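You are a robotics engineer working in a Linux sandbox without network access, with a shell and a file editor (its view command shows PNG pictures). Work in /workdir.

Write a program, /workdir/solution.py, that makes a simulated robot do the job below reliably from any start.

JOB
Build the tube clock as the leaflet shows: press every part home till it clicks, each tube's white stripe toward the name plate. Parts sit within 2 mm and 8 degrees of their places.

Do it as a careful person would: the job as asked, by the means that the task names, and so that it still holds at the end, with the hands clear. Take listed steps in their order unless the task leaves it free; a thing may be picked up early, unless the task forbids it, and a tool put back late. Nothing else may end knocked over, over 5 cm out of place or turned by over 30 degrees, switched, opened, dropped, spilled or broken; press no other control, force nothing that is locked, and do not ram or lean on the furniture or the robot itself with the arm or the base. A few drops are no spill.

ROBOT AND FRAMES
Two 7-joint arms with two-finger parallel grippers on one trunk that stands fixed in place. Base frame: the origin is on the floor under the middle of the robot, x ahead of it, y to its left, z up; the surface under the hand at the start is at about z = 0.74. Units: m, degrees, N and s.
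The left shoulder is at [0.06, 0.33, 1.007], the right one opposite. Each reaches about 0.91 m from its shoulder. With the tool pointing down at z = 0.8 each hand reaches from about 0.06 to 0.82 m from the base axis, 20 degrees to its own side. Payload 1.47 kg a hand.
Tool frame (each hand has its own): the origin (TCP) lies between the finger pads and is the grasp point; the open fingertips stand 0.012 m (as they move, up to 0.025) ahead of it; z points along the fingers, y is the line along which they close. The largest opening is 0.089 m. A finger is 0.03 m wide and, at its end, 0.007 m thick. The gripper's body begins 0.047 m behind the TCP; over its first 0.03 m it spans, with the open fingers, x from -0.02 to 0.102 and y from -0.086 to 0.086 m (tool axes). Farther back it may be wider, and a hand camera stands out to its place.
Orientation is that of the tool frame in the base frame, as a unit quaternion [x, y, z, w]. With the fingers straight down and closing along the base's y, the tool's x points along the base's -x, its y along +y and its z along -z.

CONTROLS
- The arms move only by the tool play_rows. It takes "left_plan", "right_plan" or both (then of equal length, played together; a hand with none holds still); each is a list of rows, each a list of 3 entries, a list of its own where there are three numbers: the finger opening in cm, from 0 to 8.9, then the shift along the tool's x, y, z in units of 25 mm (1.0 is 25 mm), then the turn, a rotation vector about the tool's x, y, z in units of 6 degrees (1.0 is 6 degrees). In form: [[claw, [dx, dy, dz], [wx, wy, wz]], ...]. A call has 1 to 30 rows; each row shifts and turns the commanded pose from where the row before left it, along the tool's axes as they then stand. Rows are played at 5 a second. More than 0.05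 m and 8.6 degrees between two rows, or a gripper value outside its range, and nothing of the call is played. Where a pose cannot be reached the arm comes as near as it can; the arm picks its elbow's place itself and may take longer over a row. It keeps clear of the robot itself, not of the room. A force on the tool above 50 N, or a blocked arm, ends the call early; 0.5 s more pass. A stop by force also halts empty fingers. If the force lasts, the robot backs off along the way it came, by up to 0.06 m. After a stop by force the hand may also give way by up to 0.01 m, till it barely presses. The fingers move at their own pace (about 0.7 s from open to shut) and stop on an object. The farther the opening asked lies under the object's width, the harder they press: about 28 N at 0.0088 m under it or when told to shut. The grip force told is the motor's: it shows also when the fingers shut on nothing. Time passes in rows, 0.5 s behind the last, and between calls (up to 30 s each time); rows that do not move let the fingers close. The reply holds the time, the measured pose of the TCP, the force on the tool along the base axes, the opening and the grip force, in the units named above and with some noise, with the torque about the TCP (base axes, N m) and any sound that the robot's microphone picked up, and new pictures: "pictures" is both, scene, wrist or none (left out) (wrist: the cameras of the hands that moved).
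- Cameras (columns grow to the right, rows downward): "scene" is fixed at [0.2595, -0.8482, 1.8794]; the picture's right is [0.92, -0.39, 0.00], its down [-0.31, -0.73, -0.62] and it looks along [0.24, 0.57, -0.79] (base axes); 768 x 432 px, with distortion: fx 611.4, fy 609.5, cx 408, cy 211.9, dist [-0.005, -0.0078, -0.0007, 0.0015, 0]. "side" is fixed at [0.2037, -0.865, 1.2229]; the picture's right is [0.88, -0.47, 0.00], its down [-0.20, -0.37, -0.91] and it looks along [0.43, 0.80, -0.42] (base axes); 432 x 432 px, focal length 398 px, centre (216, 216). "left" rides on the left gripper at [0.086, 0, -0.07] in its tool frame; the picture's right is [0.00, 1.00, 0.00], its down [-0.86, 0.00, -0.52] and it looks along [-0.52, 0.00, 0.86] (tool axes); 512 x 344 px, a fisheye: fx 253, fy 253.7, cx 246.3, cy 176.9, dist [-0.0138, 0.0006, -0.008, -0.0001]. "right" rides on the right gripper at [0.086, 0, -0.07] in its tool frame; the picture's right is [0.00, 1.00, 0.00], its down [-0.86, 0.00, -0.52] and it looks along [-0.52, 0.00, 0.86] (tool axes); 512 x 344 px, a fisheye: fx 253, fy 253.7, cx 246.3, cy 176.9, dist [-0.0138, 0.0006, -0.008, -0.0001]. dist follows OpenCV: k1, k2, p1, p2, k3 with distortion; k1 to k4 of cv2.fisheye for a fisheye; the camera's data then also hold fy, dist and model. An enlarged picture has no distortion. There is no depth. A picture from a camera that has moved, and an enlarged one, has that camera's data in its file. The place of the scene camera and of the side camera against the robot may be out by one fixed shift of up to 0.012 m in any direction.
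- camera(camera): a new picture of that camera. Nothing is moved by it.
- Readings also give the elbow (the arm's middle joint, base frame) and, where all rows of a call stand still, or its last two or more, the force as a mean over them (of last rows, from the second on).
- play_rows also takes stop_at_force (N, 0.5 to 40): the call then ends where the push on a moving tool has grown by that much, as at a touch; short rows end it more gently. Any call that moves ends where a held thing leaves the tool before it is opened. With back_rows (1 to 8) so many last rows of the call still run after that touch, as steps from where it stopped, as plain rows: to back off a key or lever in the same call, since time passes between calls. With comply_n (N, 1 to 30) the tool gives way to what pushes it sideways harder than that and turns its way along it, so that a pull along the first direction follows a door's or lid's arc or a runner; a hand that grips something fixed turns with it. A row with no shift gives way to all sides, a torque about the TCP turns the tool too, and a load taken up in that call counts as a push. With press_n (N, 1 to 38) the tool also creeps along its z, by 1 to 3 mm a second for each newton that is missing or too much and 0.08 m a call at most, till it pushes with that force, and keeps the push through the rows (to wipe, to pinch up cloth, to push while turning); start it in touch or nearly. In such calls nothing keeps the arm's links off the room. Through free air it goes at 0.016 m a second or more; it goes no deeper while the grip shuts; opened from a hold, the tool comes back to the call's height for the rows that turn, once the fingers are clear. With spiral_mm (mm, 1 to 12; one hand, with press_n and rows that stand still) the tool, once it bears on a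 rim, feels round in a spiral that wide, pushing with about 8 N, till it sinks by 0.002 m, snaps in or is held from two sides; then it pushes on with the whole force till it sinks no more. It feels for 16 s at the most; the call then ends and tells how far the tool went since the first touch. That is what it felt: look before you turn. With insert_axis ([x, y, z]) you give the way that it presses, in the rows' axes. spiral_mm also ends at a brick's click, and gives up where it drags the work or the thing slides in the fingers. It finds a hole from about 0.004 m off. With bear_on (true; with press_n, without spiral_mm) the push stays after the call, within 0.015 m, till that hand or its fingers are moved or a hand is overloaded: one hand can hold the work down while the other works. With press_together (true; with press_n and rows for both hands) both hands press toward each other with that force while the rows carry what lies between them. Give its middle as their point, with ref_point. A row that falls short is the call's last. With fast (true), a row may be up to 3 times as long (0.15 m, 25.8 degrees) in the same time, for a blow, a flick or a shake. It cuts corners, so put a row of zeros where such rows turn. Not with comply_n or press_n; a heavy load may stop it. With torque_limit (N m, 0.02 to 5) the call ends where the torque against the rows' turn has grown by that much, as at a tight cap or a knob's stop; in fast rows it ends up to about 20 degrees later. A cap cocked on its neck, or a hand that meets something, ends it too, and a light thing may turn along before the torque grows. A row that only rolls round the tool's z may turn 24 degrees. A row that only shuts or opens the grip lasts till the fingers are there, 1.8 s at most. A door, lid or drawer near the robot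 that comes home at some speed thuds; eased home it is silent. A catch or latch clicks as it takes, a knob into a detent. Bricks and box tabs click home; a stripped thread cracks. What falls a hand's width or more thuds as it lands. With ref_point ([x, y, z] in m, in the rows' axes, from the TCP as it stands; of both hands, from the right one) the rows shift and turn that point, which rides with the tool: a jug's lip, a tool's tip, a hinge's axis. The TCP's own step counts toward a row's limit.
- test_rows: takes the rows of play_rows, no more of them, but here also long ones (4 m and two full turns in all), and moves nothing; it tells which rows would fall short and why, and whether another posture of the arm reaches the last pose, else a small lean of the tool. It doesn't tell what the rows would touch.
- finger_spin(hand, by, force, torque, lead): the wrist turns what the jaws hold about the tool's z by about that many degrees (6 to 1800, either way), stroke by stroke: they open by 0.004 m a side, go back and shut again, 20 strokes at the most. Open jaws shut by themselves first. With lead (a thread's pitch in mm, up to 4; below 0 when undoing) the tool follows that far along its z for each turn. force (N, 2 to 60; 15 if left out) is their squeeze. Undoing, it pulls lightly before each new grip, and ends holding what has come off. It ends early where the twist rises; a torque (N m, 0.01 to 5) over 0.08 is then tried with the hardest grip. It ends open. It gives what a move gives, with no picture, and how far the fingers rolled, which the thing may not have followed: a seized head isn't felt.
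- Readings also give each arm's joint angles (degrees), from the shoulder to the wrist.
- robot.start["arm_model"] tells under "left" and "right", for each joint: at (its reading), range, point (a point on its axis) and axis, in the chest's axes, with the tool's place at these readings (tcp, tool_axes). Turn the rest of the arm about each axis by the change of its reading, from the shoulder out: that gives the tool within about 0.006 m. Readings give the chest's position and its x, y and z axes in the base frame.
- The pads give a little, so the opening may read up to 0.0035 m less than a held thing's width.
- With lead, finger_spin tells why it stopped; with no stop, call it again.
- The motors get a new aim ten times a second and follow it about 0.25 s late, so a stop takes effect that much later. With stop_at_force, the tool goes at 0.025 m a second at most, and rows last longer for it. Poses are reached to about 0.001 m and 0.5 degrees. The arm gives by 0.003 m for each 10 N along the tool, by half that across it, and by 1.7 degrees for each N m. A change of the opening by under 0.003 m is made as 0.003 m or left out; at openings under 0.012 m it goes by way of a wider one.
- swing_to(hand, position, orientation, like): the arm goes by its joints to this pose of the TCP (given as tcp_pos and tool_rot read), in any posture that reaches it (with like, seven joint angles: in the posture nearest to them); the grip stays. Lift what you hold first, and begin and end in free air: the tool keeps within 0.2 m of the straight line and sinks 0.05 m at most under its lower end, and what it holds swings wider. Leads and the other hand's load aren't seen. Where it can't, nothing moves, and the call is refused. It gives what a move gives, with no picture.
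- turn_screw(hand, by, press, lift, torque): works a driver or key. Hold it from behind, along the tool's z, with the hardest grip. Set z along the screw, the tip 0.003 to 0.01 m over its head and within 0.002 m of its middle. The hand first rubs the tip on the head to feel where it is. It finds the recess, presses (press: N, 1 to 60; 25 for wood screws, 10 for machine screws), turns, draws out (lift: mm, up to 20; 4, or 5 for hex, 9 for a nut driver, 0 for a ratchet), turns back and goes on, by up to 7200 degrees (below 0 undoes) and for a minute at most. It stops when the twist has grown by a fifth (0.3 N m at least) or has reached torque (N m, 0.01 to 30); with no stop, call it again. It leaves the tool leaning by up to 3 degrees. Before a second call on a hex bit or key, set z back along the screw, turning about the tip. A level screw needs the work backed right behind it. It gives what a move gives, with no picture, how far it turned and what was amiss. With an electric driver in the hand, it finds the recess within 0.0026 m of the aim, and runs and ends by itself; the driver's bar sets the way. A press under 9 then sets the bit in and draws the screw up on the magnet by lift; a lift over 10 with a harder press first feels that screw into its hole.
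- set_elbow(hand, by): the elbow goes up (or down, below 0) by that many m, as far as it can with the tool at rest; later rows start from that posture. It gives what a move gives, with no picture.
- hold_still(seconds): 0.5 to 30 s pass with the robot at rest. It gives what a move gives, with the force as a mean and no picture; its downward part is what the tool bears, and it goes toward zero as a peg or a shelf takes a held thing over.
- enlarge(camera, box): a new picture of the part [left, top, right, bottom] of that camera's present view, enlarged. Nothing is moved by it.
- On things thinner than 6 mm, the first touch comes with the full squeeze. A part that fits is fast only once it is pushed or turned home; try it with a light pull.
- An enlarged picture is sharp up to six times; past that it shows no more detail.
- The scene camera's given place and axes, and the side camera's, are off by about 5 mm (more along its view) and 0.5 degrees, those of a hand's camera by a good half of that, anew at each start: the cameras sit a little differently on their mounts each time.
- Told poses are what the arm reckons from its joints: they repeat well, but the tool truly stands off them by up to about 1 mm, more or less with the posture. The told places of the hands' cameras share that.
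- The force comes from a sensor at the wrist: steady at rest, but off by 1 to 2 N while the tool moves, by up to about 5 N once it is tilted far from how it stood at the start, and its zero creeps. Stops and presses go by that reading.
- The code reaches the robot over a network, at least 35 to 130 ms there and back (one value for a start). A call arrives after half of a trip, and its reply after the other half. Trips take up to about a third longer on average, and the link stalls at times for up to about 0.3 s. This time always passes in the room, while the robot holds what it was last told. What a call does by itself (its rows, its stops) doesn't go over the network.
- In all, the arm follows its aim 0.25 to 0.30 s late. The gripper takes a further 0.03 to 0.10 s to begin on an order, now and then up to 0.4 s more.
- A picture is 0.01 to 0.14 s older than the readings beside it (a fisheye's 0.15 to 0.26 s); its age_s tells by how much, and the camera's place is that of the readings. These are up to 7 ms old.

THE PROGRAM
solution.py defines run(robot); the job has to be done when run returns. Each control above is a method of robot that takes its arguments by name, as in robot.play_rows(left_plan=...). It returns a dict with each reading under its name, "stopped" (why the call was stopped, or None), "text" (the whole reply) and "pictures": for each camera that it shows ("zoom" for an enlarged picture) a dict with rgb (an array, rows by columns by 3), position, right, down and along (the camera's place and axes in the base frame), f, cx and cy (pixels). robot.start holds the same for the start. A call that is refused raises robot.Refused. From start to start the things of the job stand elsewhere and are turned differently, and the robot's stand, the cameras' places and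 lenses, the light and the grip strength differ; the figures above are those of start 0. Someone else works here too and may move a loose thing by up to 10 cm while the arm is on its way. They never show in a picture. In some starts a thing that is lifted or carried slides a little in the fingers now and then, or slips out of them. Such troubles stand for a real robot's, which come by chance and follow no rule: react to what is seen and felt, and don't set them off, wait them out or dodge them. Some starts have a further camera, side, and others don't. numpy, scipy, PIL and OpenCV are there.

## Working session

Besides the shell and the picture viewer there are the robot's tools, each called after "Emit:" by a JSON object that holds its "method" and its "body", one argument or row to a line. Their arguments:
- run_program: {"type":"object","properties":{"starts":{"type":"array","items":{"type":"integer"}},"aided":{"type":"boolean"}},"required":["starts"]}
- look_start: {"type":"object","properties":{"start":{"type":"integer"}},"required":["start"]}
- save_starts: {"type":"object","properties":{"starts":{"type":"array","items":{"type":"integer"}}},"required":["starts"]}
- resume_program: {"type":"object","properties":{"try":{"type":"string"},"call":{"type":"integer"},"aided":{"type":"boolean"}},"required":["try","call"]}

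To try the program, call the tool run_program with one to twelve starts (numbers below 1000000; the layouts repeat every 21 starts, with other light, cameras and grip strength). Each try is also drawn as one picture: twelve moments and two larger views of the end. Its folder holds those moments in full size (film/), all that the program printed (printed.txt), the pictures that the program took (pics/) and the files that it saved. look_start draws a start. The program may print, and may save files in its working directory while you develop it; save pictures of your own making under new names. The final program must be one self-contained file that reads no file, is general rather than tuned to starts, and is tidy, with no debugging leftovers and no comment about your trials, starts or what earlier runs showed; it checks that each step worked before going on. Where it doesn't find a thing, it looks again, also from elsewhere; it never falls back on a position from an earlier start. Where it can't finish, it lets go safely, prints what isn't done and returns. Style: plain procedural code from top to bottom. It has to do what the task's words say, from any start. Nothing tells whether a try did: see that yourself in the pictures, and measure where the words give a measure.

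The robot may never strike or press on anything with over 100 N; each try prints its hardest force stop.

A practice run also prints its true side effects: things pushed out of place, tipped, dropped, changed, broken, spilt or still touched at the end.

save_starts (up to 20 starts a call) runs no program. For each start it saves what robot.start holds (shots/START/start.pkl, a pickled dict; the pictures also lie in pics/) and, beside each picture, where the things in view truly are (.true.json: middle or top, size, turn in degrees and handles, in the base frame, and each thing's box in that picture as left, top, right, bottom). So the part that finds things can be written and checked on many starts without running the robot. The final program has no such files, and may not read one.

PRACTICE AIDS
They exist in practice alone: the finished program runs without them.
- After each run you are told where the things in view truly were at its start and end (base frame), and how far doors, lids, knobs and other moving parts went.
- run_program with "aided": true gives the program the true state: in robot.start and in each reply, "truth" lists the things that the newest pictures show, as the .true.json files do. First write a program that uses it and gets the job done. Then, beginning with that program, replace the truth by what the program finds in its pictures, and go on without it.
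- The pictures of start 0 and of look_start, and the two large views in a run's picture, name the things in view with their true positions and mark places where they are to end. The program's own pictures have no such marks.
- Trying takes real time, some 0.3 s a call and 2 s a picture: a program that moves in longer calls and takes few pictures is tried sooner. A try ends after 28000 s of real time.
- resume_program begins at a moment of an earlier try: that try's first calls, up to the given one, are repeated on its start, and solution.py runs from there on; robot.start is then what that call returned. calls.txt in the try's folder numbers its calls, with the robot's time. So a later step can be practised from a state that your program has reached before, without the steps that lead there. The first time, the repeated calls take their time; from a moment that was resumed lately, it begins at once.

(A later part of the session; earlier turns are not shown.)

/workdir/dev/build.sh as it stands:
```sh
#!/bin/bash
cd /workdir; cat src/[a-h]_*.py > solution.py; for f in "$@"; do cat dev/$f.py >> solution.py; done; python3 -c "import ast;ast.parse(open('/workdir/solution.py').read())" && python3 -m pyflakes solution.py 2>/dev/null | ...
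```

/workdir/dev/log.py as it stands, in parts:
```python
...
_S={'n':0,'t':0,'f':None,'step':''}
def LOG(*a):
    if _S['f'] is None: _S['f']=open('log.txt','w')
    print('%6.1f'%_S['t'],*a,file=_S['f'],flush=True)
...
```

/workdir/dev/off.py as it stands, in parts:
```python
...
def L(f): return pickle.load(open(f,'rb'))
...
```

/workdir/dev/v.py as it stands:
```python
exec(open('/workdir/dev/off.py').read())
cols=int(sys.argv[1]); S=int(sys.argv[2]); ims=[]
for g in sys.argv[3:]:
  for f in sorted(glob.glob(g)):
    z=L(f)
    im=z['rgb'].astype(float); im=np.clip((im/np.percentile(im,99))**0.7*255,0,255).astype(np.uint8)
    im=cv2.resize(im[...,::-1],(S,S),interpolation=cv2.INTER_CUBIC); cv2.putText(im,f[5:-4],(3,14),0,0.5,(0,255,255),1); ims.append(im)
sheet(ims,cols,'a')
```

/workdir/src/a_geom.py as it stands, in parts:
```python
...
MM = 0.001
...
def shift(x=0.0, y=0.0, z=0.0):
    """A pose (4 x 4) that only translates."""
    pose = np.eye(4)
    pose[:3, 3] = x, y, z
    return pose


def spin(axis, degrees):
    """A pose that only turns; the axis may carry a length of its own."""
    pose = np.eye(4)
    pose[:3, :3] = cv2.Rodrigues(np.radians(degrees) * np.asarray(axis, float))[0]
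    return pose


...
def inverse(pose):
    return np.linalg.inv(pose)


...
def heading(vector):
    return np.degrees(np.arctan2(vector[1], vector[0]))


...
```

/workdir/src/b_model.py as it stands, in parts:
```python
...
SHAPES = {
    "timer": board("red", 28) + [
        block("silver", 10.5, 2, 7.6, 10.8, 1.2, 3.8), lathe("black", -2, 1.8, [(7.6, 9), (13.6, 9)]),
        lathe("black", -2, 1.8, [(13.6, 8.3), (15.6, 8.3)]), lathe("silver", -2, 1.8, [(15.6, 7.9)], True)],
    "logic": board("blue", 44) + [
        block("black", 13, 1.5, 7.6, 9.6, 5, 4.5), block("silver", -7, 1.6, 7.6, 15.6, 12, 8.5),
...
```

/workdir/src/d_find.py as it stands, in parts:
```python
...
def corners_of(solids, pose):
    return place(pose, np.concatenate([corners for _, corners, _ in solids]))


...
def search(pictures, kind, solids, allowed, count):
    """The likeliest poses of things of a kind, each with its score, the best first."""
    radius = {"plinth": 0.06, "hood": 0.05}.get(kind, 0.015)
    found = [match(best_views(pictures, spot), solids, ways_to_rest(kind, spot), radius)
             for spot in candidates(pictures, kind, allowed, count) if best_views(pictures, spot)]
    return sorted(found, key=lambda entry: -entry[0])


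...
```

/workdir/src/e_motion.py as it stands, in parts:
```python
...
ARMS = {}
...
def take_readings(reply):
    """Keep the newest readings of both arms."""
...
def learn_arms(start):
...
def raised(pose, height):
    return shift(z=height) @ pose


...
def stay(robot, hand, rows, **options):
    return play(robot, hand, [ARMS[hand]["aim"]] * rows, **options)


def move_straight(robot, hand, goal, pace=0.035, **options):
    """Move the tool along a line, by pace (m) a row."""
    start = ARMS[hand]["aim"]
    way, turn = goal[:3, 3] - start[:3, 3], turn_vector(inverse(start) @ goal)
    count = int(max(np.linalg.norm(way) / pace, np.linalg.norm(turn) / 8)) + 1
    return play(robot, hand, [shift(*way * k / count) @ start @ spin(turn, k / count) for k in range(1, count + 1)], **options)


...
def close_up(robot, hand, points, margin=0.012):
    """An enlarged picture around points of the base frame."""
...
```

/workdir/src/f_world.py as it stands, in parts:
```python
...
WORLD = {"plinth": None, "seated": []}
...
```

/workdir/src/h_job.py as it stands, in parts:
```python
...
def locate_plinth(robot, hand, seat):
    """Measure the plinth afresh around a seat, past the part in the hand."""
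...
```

```bash
cd /workdir; head -22 runs/017_start0/log.txt | grep fit | cut -c1-150; awk '/===== hood/{c++} c>=1&&c<3' runs/017_start0/log.txt | grep -v search | cut -c1-220; echo; awk '/===== hood/{c++} c>=1&&c<3' runs/017_start11/log.txt | grep -v search| cut -c1-220
```

```text
  54.3   fit 0.95 #11 [-0.2  -0.01  0.    0.   -0.    0.28] [-1.02 -0.01  1.24  0.18  0.08 -0.34]
  54.3   fit 0.88 #11 [ 0.03  0.02 -0.    0.   -0.    0.15] [-0.32  0.22 -0.01  0.07  0.11 -0.13]
  62.0   fit 0.84 #12 [ 0.48  1.98 -1.97 -0.    0.   -0.  ] 
  82.0   fit 0.89 #15 [ 1.22 -3.62  0.   -0.   -0.   -0.67] [-0.13 -1.19  0.33  0.03 -0.28  0.08]
  82.0   fit 0.77 #15 [ 0.    0.06  0.    0.   -0.   -0.08] [ 0.29 -0.03  0.13 -0.   -0.08  0.07]
  89.8   fit 0.95 #16 [-0.4  -0.51 -1.25 -0.    0.    0.  ] 
 112.4   fit 1.00 #17 [-0.51 -0.19  0.   -0.   -0.   -1.38] 
 120.9   fit 0.97 #18 [ 0.05 -0.91  0.    0.    0.    0.  ] 
 431.4 ===== hood 0.0
 441.0   match 1.36 #41 [ 535.17 -407.19  740.  ] yaw 121 tilt 0
 441.0   fit 0.85 #41 [ 1.15 -3.69 -0.   -0.    0.    2.16] 
 441.0  PLAN hood right slant 0 w40 press grasp [ 0.    0.   34.39] 0.1s
 449.6   match 1.47 #42 [ 533.73 -406.3   740.  ] yaw 123 tilt 0
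 449.6   fit 0.63 #42 [-0.38 -0.52  0.    0.   -0.   -0.18] 
 458.2   picked gap 39.9 [0.2  0.   0.71]
 465.6   fit 0.88 #43 [-0.57  1.77  0.   -0.   -0.    0.74] 
 492.7   PUSH hood r  8:5.5(-0.4,0.7) w8:3.9(-0.8,0.9) 14:3.8(-0.7,0.9) w14:3.6(-1.2,0.8) 20:3.4(-1.4,0.8) w20:3.2(-1.6,0.9) 26:3.1(-1.7,0.9) w26:3.0(-1.7,0.9) 2:3.2(0.7,2.8)
 495.4   stop stopped in row 2 (right hand): the force on the tool changed by as much as was asked; the commanded pose now lies on the row's line, as far along as the tool got None z 0.8089 gap 0.0399 [0.4, -0.4, 0.1]
 507.4   PUSH hood r  8:6.2(1.2,-0.8) w8:6.0(0.9,-1.1) 14:5.8(0.8,-1.2) w14:5.7(1.0,-1.1) 2:7.6(3.7,-0.2)
 525.6   PUSH hood r  8:3.0(-0.8,1.0) w8:2.9(-0.9,0.7) 14:2.9(-1.0,0.6) w14:2.5(-1.1,0.6) 20:2.3(-1.2,0.4) 26:2.2(-1.6,0.4) 2:2.8(1.7,1.2)
 528.0 !!!!! Setback('the hood did not click in')
 538.8   stop stopped in row 9 (right hand): the force on the tool changed by as much as was asked; the commanded pose now lies on the row's line, as far along as the tool got None z 0.7781 gap 0.0399 [-0.1, -0.3, 0.4]
 577.7 ===== hood 0.0
 594.7   match 1.32 #52 [ 535.02 -407.61  740.  ] yaw 120 tilt 0
 594.7   fit 0.89 #52 [ 0.17 -1.61 -0.   -0.    0.    3.34] 
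 594.7  PLAN hood right slant 0 w40 press grasp [ 0.    0.   34.39] 0.1s
 603.6   match 1.52 #53 [ 534.33 -410.66  740.  ] yaw 123 tilt 0
 603.6   fit 0.70 #53 [ 1.81 -0.08  0.    0.   -0.   -0.18] 
 611.8   picked gap 39.9 [0.41 0.   0.61]
 616.7   fit 0.00 #54 [ 0. -0. -0. -0.  0.  0.] 
 616.7 !!!!! Setback('the plinth is not where it was')
 627.2   stop stopped in row 10 (right hand): the force on the tool changed by as much as was asked; the commanded pose now lies on the row's line, as far along as the tool got None z 0.7749 gap 0.0399 [0.0, -0.7, 0.1]

 333.0 ===== hood 0.0
 343.3   match 1.58 #31 [ 447.52 -366.89  740.  ] yaw 11 tilt 0
 343.3   fit 0.67 #31 [-0.92 -0.39  0.   -0.   -0.    0.82] 
 343.3  PLAN hood right slant 0 w40 press grasp [ 0.    0.   34.39] 0.1s
 349.2   match 1.66 #32 [ 445.89 -367.85  740.  ] yaw 12 tilt 0
 349.2   fit 0.85 #32 [-0.76  0.38  0.    0.   -0.   -0.14] 
 353.4   stop stopped in row 5 (right hand): the force on the tool changed by as much as was asked; the commanded pose now lies on the row's line, as far along as the tool got None z 0.7887 gap 0.0528 [-1.1, -0.4, 0.5]
 353.4 !!!!! Setback('the fingers met something at the hood')
 388.2 ===== hood 0.0
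 403.1   match 1.61 #41 [ 506.67 -330.44  740.  ] yaw 12 tilt 0
 403.1   fit 0.64 #41 [-0.2  -0.39  0.   -0.    0.   -0.26] 
 403.1  PLAN hood right slant 0 w40 press grasp [ 0.    0.   34.39] 0.1s
 409.4   match 1.71 #42 [ 508.56 -330.86  740.  ] yaw 12 tilt 0
 409.4   fit 0.82 #42 [ 1.55  0.47  0.    0.   -0.    0.03] 
 416.5   picked gap 40.0 [-0.24  0.    0.51]
 422.7   fit 0.16 #43 [ 0.44  0.07 -0.    0.    0.    0.15] 
 422.7 !!!!! Setback('the plinth is not where it was')
 431.1   stop stopped in row 10 (right hand): the force on the tool changed by as much as was asked; the commanded pose now lies on the row's line, as far along as the tool got None z 0.7749 gap 0.0400 [-0.9, 0.0, -0.8]
```

```bash
cd /workdir; python3 dev/v.py 4 400 runs/017_start0/04[1-3]* runs/017_start0/054* runs/017_start11/03[12]* runs/017_start11/04[23]* runs/017_start3/0*hood*
```

```text
(no output)
```

View /workdir/v/a.png

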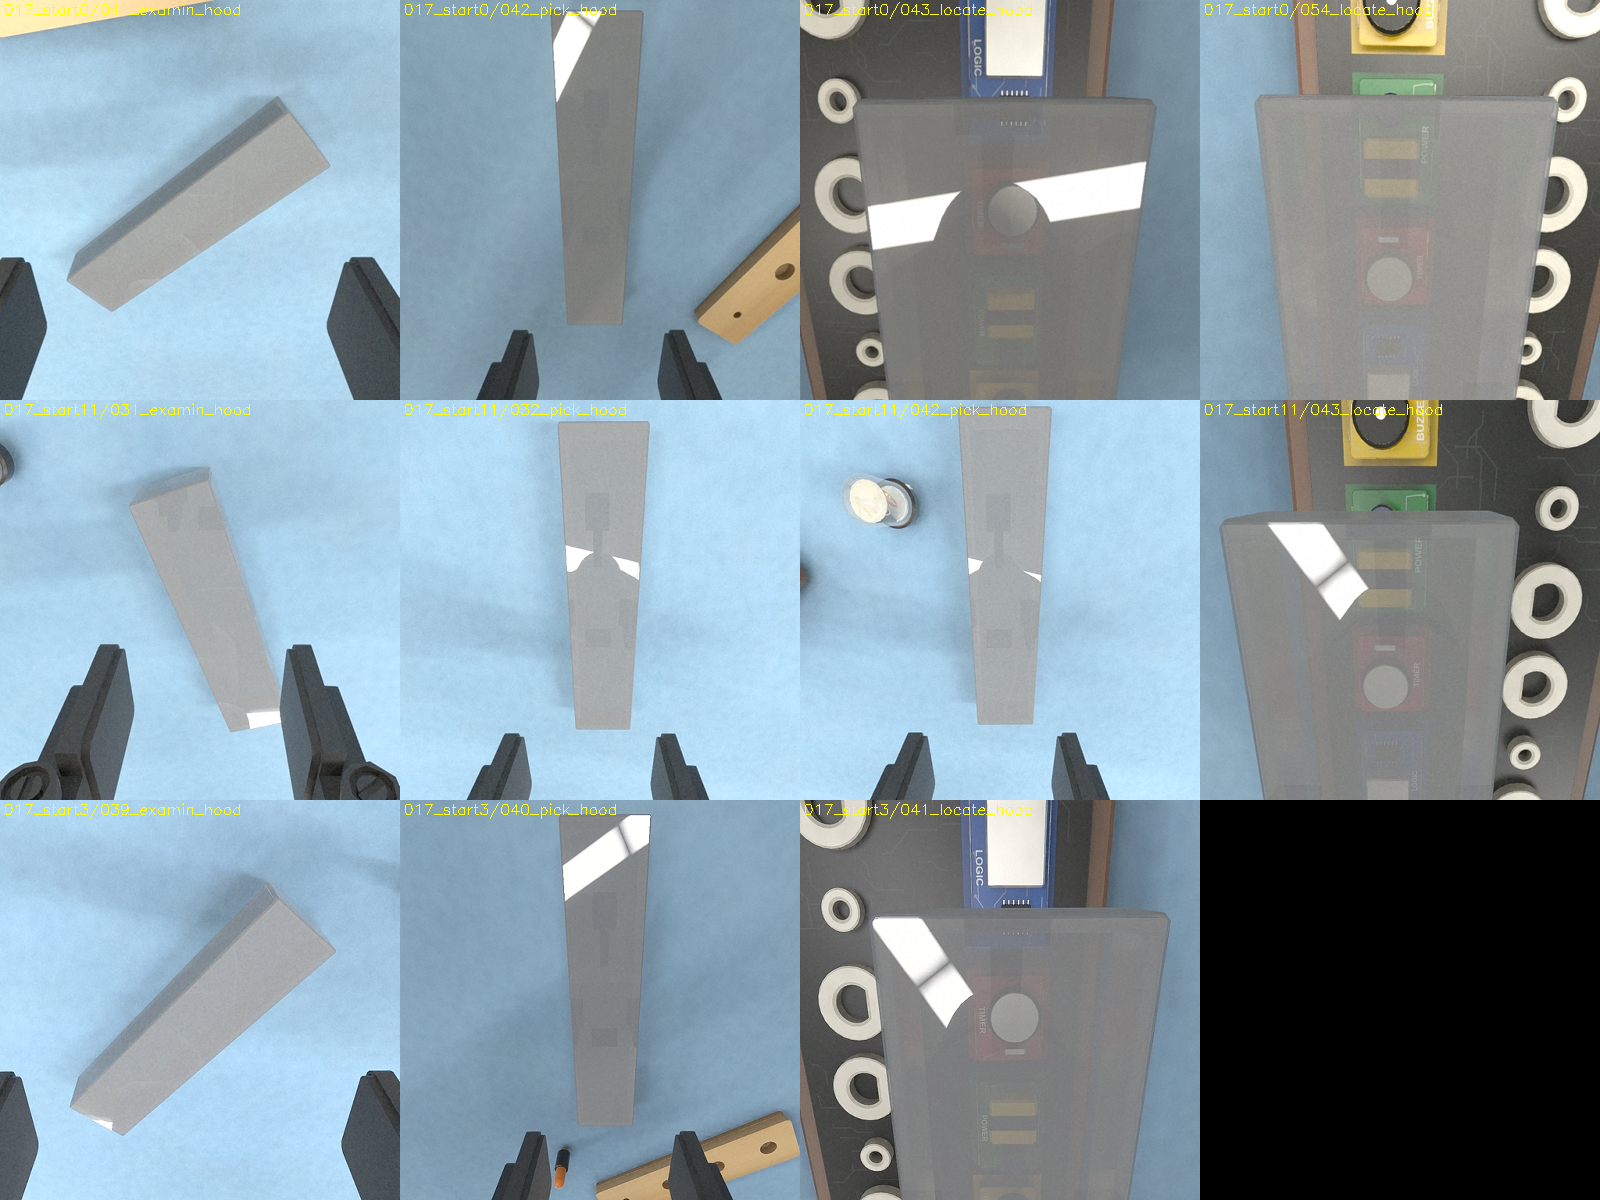

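```bash
cd /workdir; cat > dev/a1.py <<'E'
exec(open('/workdir/dev/off.py').read())
import re
for d in sys.argv[1:]:
    n=None; print(d)
    for line in open(d+'/log.txt'):
        m=re.search(r'fit ([\d.]+) #(\d+) (.*)',line)
        if m:
            n=int(m[2]); last=line
            if glob.glob(d+'/%03d_centre*'%n): print('   centre',m[1],m[3])
        if 'PUSH' in line:
            z=L(glob.glob(d+'/%03d_*'%n)[0]); R=(inverse(z['plinth'])@z['tool'])[:3,:3]
            e=[np.array(list(map(float,x))) for x in re.findall(r':(-?[\d.]+)\((-?[\d.]+),(-?[\d.]+)\)',line)]
            yaw=heading(R[:,0]); T=lambda v: spin(Z,-yaw)[:2,:2]@v[1:]*[1,-1]
            print('  ',line.split()[2],line.split()[3],'cam %4.0f'%yaw,'first',T(e[0]),'last',T(e[-1]),'z %.1f'%e[-1][0],'snap' if 'snap' in line else 'FAIL',len(e))
E
python3 dev/a1.py runs/017_start*; grep -A8 "===== power" runs/017_start6/log.txt | grep -v search | head -30 | cut -c1-150
```

```text
runs/017_start0
   centre 0.84 [ 0.48  1.98 -1.97 -0.    0.   -0.  ] 
   centre 0.95 [-0.4  -0.51 -1.25 -0.    0.    0.  ] 
   timer l cam   -0 first [-1.1 -1.2] last [-1.2 -1.3] z -0.0 snap 5
   logic l cam  180 first [ 1.  -0.2] last [ 0.6 -0.5] z -0.2 snap 5
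   buzzer l cam    0 first [-0.6 -1.1] last [-0.5 -1.1] z -0.8 snap 5
   power l cam    0 first [-1.   -0.81] last [-0.2 -0.1] z 5.9 FAIL 5
   power l cam    0 first [ 0.1 -0.9] last [1.2  0.21] z 6.1 FAIL 5
   power l cam    0 first [-2.79 -1.52] last [-3.19 -1.12] z -0.3 snap 5
   hood r cam -180 first [0.4 0.7] last [-0.71  2.8 ] z 3.2 FAIL 9
   hood r cam -180 first [-1.2 -0.8] last [-3.7  -0.21] z 7.6 FAIL 5
   hood r cam -180 first [0.8 1. ] last [-1.7   1.19] z 2.8 FAIL 7
runs/017_start11
   centre 0.23 [ 0.15 -0.38  0.19  0.    0.    0.  ] 
   centre 0.95 [ 1.18  0.31 -0.88 -0.    0.    0.  ] 
   timer l cam    0 first [-0.4 -0.2] last [-0.8 -0.5] z -0.3 snap 5
   logic l cam   -0 first [-0.  -0.3] last [-0.3 -0.3] z -0.5 snap 5
   buzzer l cam    0 first [ 0.1 -0.3] last [-0.9 -0.6] z -0.1 snap 5
   power l cam   -0 first [-0.2 -0.5] last [ 0.1 -0.6] z -0.5 snap 5
runs/017_start3
   centre 0.93 [ 1.25  0.92 -0.37 -0.    0.    0.  ] 
   centre 0.81 [-0.15  0.31 -0.97  0.   -0.    0.  ] 
   timer l cam   -0 first [-0.1 -1.2] last [-0.7 -1.1] z -0.4 snap 5
   logic l cam    0 first [-0.2 -0.9] last [-0.4 -0.9] z 0.1 snap 4
   buzzer l cam    0 first [ 0.2 -0.7] last [-0.7 -0.9] z -0.1 snap 5
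   power l cam   -0 first [-0.2 -1.2] last [ 0.8 -1.1] z -0.0 snap 5
   hood r cam -180 first [0.9 0. ] last [-0.7 -0.7] z 0.6 FAIL 9
   hood r cam -180 first [-0.5 -0.2] last [-1.2  -0.31] z -1.1 snap 5
   knob l cam  165 first [-0.22  1.1 ] last [-0.5   0.45] z -0.9 snap 4
   knob r cam -180 first [-0.4 -0.3] last [ 0.3 -0.4] z -2.2 snap 5
   lamp r cam -165 first [-0.92 -0.45] last [-0.53 -0.35] z -0.2 snap 4
   lamp r cam -120 first [1.34 0.73] last [1.68 0.3 ] z -0.2 snap 4
   tube l cam    0 first [ 0.1 -1.3] last [ 0.6 -0.2] z 0.1 snap 4
   tube r cam  180 first [ 0.7 -0.2] last [ 0.9 -0.6] z 0.1 snap 4
   tube l cam    0 first [-0.4 -1.3] last [-0.4 -1.5] z 0.2 snap 4
   tube l cam    0 first [ 0.1 -0.6] last [-2.2  -1.01] z -0.1 snap 5
   tube r cam -180 first [-0.9 -0.6] last [-1.1 -0.6] z 0.1 snap 3
   tube l cam    0 first [-1.5 -1.2] last [-1.7  0.8] z -0.2 snap 4
runs/017_start6
   centre 0.95 [ 1.11 -1.33 -1.16  0.    0.   -0.  ] 
   centre 0.86 [ 0.68  0.7  -1.96 -0.    0.    0.  ] 
   timer l cam   -0 first [0.5 0.3] last [-0.5  0.1] z -0.6 snap 5
   logic l cam   -0 first [ 0.6 -0.8] last [-1.9  0.2] z 6.5 FAIL 5
   logic l cam   -0 first [ 2.  -0.6] last [0.7 1.6] z 6.3 FAIL 5
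   logic l cam   -0 first [-0.2 -1. ] last [-0.9  0.5] z 5.9 FAIL 5
   logic l cam    0 first [ 0.9 -0.8] last [-1.7   0.29] z 6.3 FAIL 5
   logic l cam    0 first [ 1.9  -0.39] last [0.39 1.9 ] z 6.3 FAIL 5
   logic l cam    0 first [-1.1  0.5] last [-1.6   0.69] z -0.0 snap 6
   buzzer l cam  180 first [-0.9  1.1] last [0.5 0.4] z 5.6 FAIL 5
   buzzer l cam  180 first [-1.6  1.1] last [-0.6 -0.6] z 5.9 FAIL 5
   buzzer l cam  180 first [0.8 0.2] last [1.6 0.6] z -0.5 snap 5
 511.8 ===== power 0.03
 520.0   match 1.15 #47 [633.  550.5 740. ] yaw 4 tilt 0
 520.0   fit 0.85 #47 [-0.88 -0.32  0.   -0.   -0.   -0.75] 
 520.0  PLAN power left slant 0 w36 relay [0.53 0.48] grasp [-0.   -0.   29.54] 0.3s
 527.8   match 1.35 #48 [632.15 548.52 740.  ] yaw 3 tilt 0
 527.8   fit 0.93 #48 [ 0.    0.79  0.   -0.    0.   -0.23] 
 534.1 !!!!! Setback('the fingers did not get the power')
--
 570.1 ===== power 0.03
 589.5   match -0.34 #57 [679.5  519.33 740.  ] yaw 86 tilt 0
 599.1   match -0.40 #58 [ 663.17 -280.    740.  ] yaw -131 tilt 0
 604.8   match -0.44 #59 [ 813. -231.  740.] yaw -37 tilt 0
 614.0   match -0.20 #60 [703.    -9.83 740.  ] yaw -132 tilt 0
 614.0 !!!!! Setback('no power is where it was seen')
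--
 648.9 ===== power 0.03
 670.5   match -0.48 #69 [672.  528.5 740. ] yaw 15 tilt 0
 679.6   match -0.46 #70 [ 661.5 -260.   740. ] yaw -135 tilt 0
 685.5   match -0.50 #71 [ 810.5  -231.83  740.  ] yaw -55 tilt 0
 693.1   match -0.08 #72 [710.5   -7.33 740.  ] yaw -71 tilt 0
 693.1 !!!!! Setback('no power is where it was seen')
--
 727.5 ===== power 0.03
 745.8   match -0.43 #81 [679.5  520.17 740.  ] yaw 75 tilt 0
 756.3   match -0.44 #82 [ 660.67 -260.    740.  ] yaw -146 tilt 0
 762.1   match -0.48 #83 [ 813. -231.  740.] yaw -30 tilt 0
 772.1   match -0.18 #84 [702.5   -9.83 740.  ] yaw -135 tilt 0
 772.1 !!!!! Setback('no power is where it was seen')
--
 809.3 ===== power 0.03
```

```bash
cd /workdir; python3 dev/v.py 4 400 runs/017_start6/04[78]* runs/017_start6/057* runs/017_start6/069* runs/017_start6/02[0-2]* runs/017_start11/012*; awk '$1>527 && $1<545' runs/017_start6/log.txt | cut -c1-200; grep -n " 5[23][0-9]\.. s" runs/017_start6/calls.txt | tr '\n' ';'
```

```text
 527.8   match 1.35 #48 [632.15 548.52 740.  ] yaw 3 tilt 0
 527.8   fit 0.93 #48 [ 0.    0.79  0.   -0.    0.   -0.23] 
 534.1 !!!!! Setback('the fingers did not get the power')
322:322 520.0 s hold_still;323:323 520.0 s enlarge;324:324 522.4 s play_rows;325:325 524.6 s swing_to;326:326 525.8 s play_rows;327:327 526.8 s play_rows;328:328 527.8 s hold_still;329:329 527.9 s enlarge;330:330 529.0 s play_rows;331:331 530.0 s play_rows;332:332 532.9 s play_rows;333:333 534.1 s play_rows;334:334 535.3 s play_rows;335:335 536.9 s play_rows;336:336 538.2 s play_rows;337:337 539.5 s play_rows;
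```

View /workdir/v/a.png

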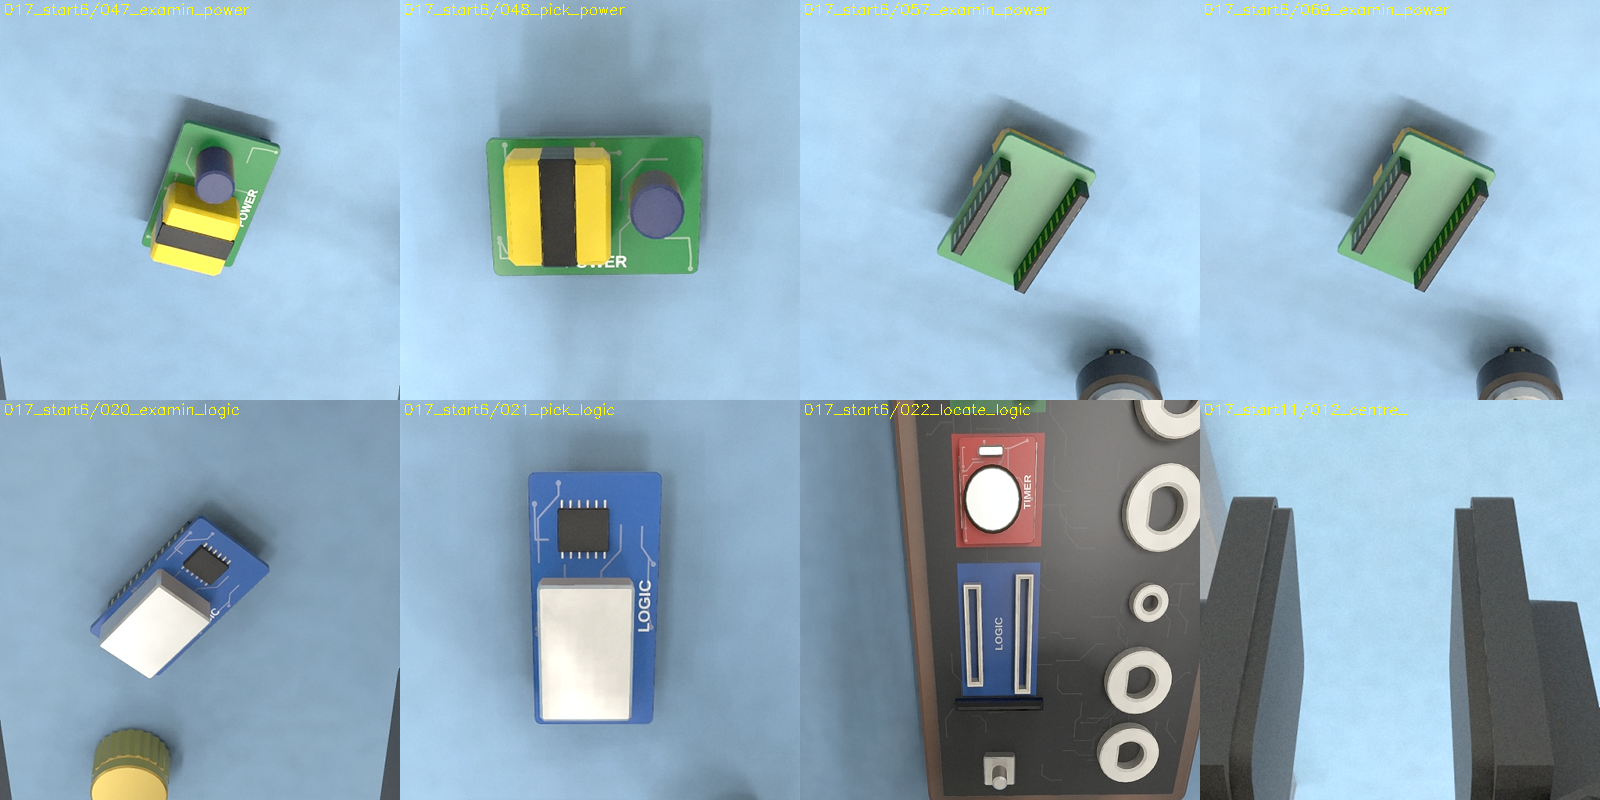

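```bash
cd /workdir; awk '/===== logic/{c++} c==1' runs/017_start6/log.txt | grep -v search | head -12 | cut -c1-200; t=$(grep "#22" runs/017_start6/log.txt | head -1 | awk '{print $1}'); grep -n " ${t%.*}\.. s" runs/017_start6/calls.txt
cat > dev/embed.py <<'E'
# usage: embed.py run_dir picture_number -> dev/state.py restoring ARMS/WORLD as at that close-up
import base64,zlib
exec(open('/workdir/dev/off.py').read())
for f in ('d_find','e_motion'): exec(open(f'/workdir/src/{f}.py').read())
d,n=sys.argv[1],int(sys.argv[2]); z=L(glob.glob(d+'/%03d_*'%n)[0])
learn_arms(L('shots/%s/start.pkl'%d.split('start')[1]))
hand=z['load']['hand']; A=ARMS[hand]; A['fix']=inverse(z['tool']@A['mount'])@z['mount']; A['load']=z['load']; A['opening']=0.0; A['aim']=z['tool']
for h,a in ARMS.items(): a['lens']=dict(a['lens'],rgb=np.zeros((344,512,1),np.uint8)); a['parked']=h!=hand
blob=base64.b64encode(zlib.compress(pickle.dumps((ARMS,dict(plinth=z['plinth'],seated=z['seated'])))))
open('dev/state.py','w').write('\n\nimport base64,zlib,pickle\n_a,_w=pickle.loads(zlib.decompress(base64.b64decode(%r)))\nARMS.update(_a); WORLD.update(_w); HAND=%r\n'%(blob,hand))
E
python3 dev/embed.py runs/017_start6 22
cat > dev/x1.py <<'E'

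def run(robot):
    take_readings(robot.start); hand=HAND; arm=ARMS[hand]; arm['aim']=arm['tool']; _S['step']='x'
    load=arm['load']; held=load['held']; seat=inverse(WORLD['plinth'])@load['target']
    locate_plinth(robot,hand,seat); home=WORLD['plinth']@seat
    err=lambda: (inverse(home)@arm['tool']@held)[:3,3]*1000
    goal=lambda x,y,z: home@shift(x*MM,y*MM,z*MM)@inverse(held)
    def snap():
        close_up(robot,hand,corners_of(SHAPES[load['kind']],arm['tool']@held),0.02)
    snap(); move_straight(robot,hand,goal(0,0,90)); move_straight(robot,hand,goal(0,0,30)); move_straight(robot,hand,goal(0,0,12)); snap()
    for x,y in [(x,0) for x in (-3,-2,-1.5,-1,-0.5,0,0.5,1,1.5,2,3)]+[(0,y) for y in (-2,-1.3,-0.7,0.7,1.3,2)]:
        move_straight(robot,hand,goal(x,y,9)); e0=err()
        r=move_straight(robot,hand,goal(x,y,2),0.0007,stop_at_force=3); e1=err(); f1=np.array(r[hand+'_ft_force'])@home[:3,:3]
        r=stay(robot,hand,4,press_n=4,bear_on=True); e2=err(); f2=np.array(r[hand+'_ft_force'])@home[:3,:3]
        LOG('T',x,y,e0,e1,f1,e2,f2,np.array(r[hand+'_wrist_torque'])@home[:3,:3]*1000)
        move_straight(robot,hand,raised(arm['aim'],0.005),0.005)
    snap()
E
dev/build.sh log state x1
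```

```text
 150.5 ===== logic -0.054
 159.4   match 1.19 #20 [713.5   54.83 740.  ] yaw 59 tilt 0
 159.4   fit 0.94 #20 [-0.01  0.37 -0.    0.   -0.   -2.27] 
 159.4  PLAN logic left slant 0 w17 press grasp [-7.    1.6  33.99] 0.1s
 166.0   match 1.46 #21 [713.18  55.01 740.  ] yaw 55 tilt 0
 166.0   fit 0.81 #21 [ 0.56 -0.19  0.    0.   -0.   -0.22] 
 173.1   picked gap 16.8 [-0.23  0.   -0.29]
 180.3   fit 1.00 #22 [-0.22 -0.19 -0.    0.   -0.   -0.  ] 
 195.7   PUSH logic l  8:6.1(0.6,0.8) w8:6.1(1.0,0.4) 14:6.0(1.0,0.5) w14:5.9(1.2,0.6) 2:6.5(-1.9,-0.2)
 209.9   PUSH logic l  8:6.4(2.0,0.6) w8:6.3(2.6,0.7) 14:6.3(2.6,0.8) w14:6.1(3.2,0.6) 2:6.3(0.7,-1.6)
 224.2   PUSH logic l  8:6.1(-0.2,1.0) w8:6.3(0.6,0.7) 14:6.3(0.7,1.0) w14:6.1(0.9,0.6) 2:5.9(-0.9,-0.5)
 226.5 !!!!! Setback('the logic did not click in')
119:119 180.3 s hold_still
120:120 180.4 s enlarge
1204 solution.py
```

```bash
cd /workdir; ls; wc -l src/*.py; cat dev/build.sh; cat dev/x1.py; ls runs | tail -20
```

```text
__pycache__
dev
pics
runs
shots
solution.py
src
start0
v
   65 src/a_geom.py
   70 src/b_model.py
  126 src/c_vision.py
  169 src/d_find.py
  191 src/e_motion.py
  114 src/f_world.py
  162 src/g_plan.py
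  216 src/h_job.py
 1113 total
#!/bin/bash
cd /workdir; cat src/[a-h]_*.py > solution.py; for f in "$@"; do cat dev/$f.py >> solution.py; done; python3 -c "import ast;ast.parse(open('/workdir/solution.py').read())" && python3 -m pyflakes solution.py 2>/dev/null | grep -v "redefinition"; wc -l solution.py

def run(robot):
    take_readings(robot.start); hand=HAND; arm=ARMS[hand]; arm['aim']=arm['tool']; _S['step']='x'
    load=arm['load']; held=load['held']; seat=inverse(WORLD['plinth'])@load['target']
    locate_plinth(robot,hand,seat); home=WORLD['plinth']@seat
    err=lambda: (inverse(home)@arm['tool']@held)[:3,3]*1000
    goal=lambda x,y,z: home@shift(x*MM,y*MM,z*MM)@inverse(held)
    def snap():
        close_up(robot,hand,corners_of(SHAPES[load['kind']],arm['tool']@held),0.02)
    snap(); move_straight(robot,hand,goal(0,0,90)); move_straight(robot,hand,goal(0,0,30)); move_straight(robot,hand,goal(0,0,12)); snap()
    for x,y in [(x,0) for x in (-3,-2,-1.5,-1,-0.5,0,0.5,1,1.5,2,3)]+[(0,y) for y in (-2,-1.3,-0.7,0.7,1.3,2)]:
        move_straight(robot,hand,goal(x,y,9)); e0=err()
        r=move_straight(robot,hand,goal(x,y,2),0.0007,stop_at_force=3); e1=err(); f1=np.array(r[hand+'_ft_force'])@home[:3,:3]
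        r=stay(robot,hand,4,press_n=4,bear_on=True); e2=err(); f2=np.array(r[hand+'_ft_force'])@home[:3,:3]
        LOG('T',x,y,e0,e1,f1,e2,f2,np.array(r[hand+'_wrist_torque'])@home[:3,:3]*1000)
        move_straight(robot,hand,raised(arm['aim'],0.005),0.005)
    snap()
011_start11
011_start3
011_start8
012_start3
012_start5
012_start6
012_start8
013_start5
014_start5
014_start6
014_start8
015_start11
015_start3
015_start6
015_start8
016_start6
017_start0
017_start11
017_start3
017_start6
```

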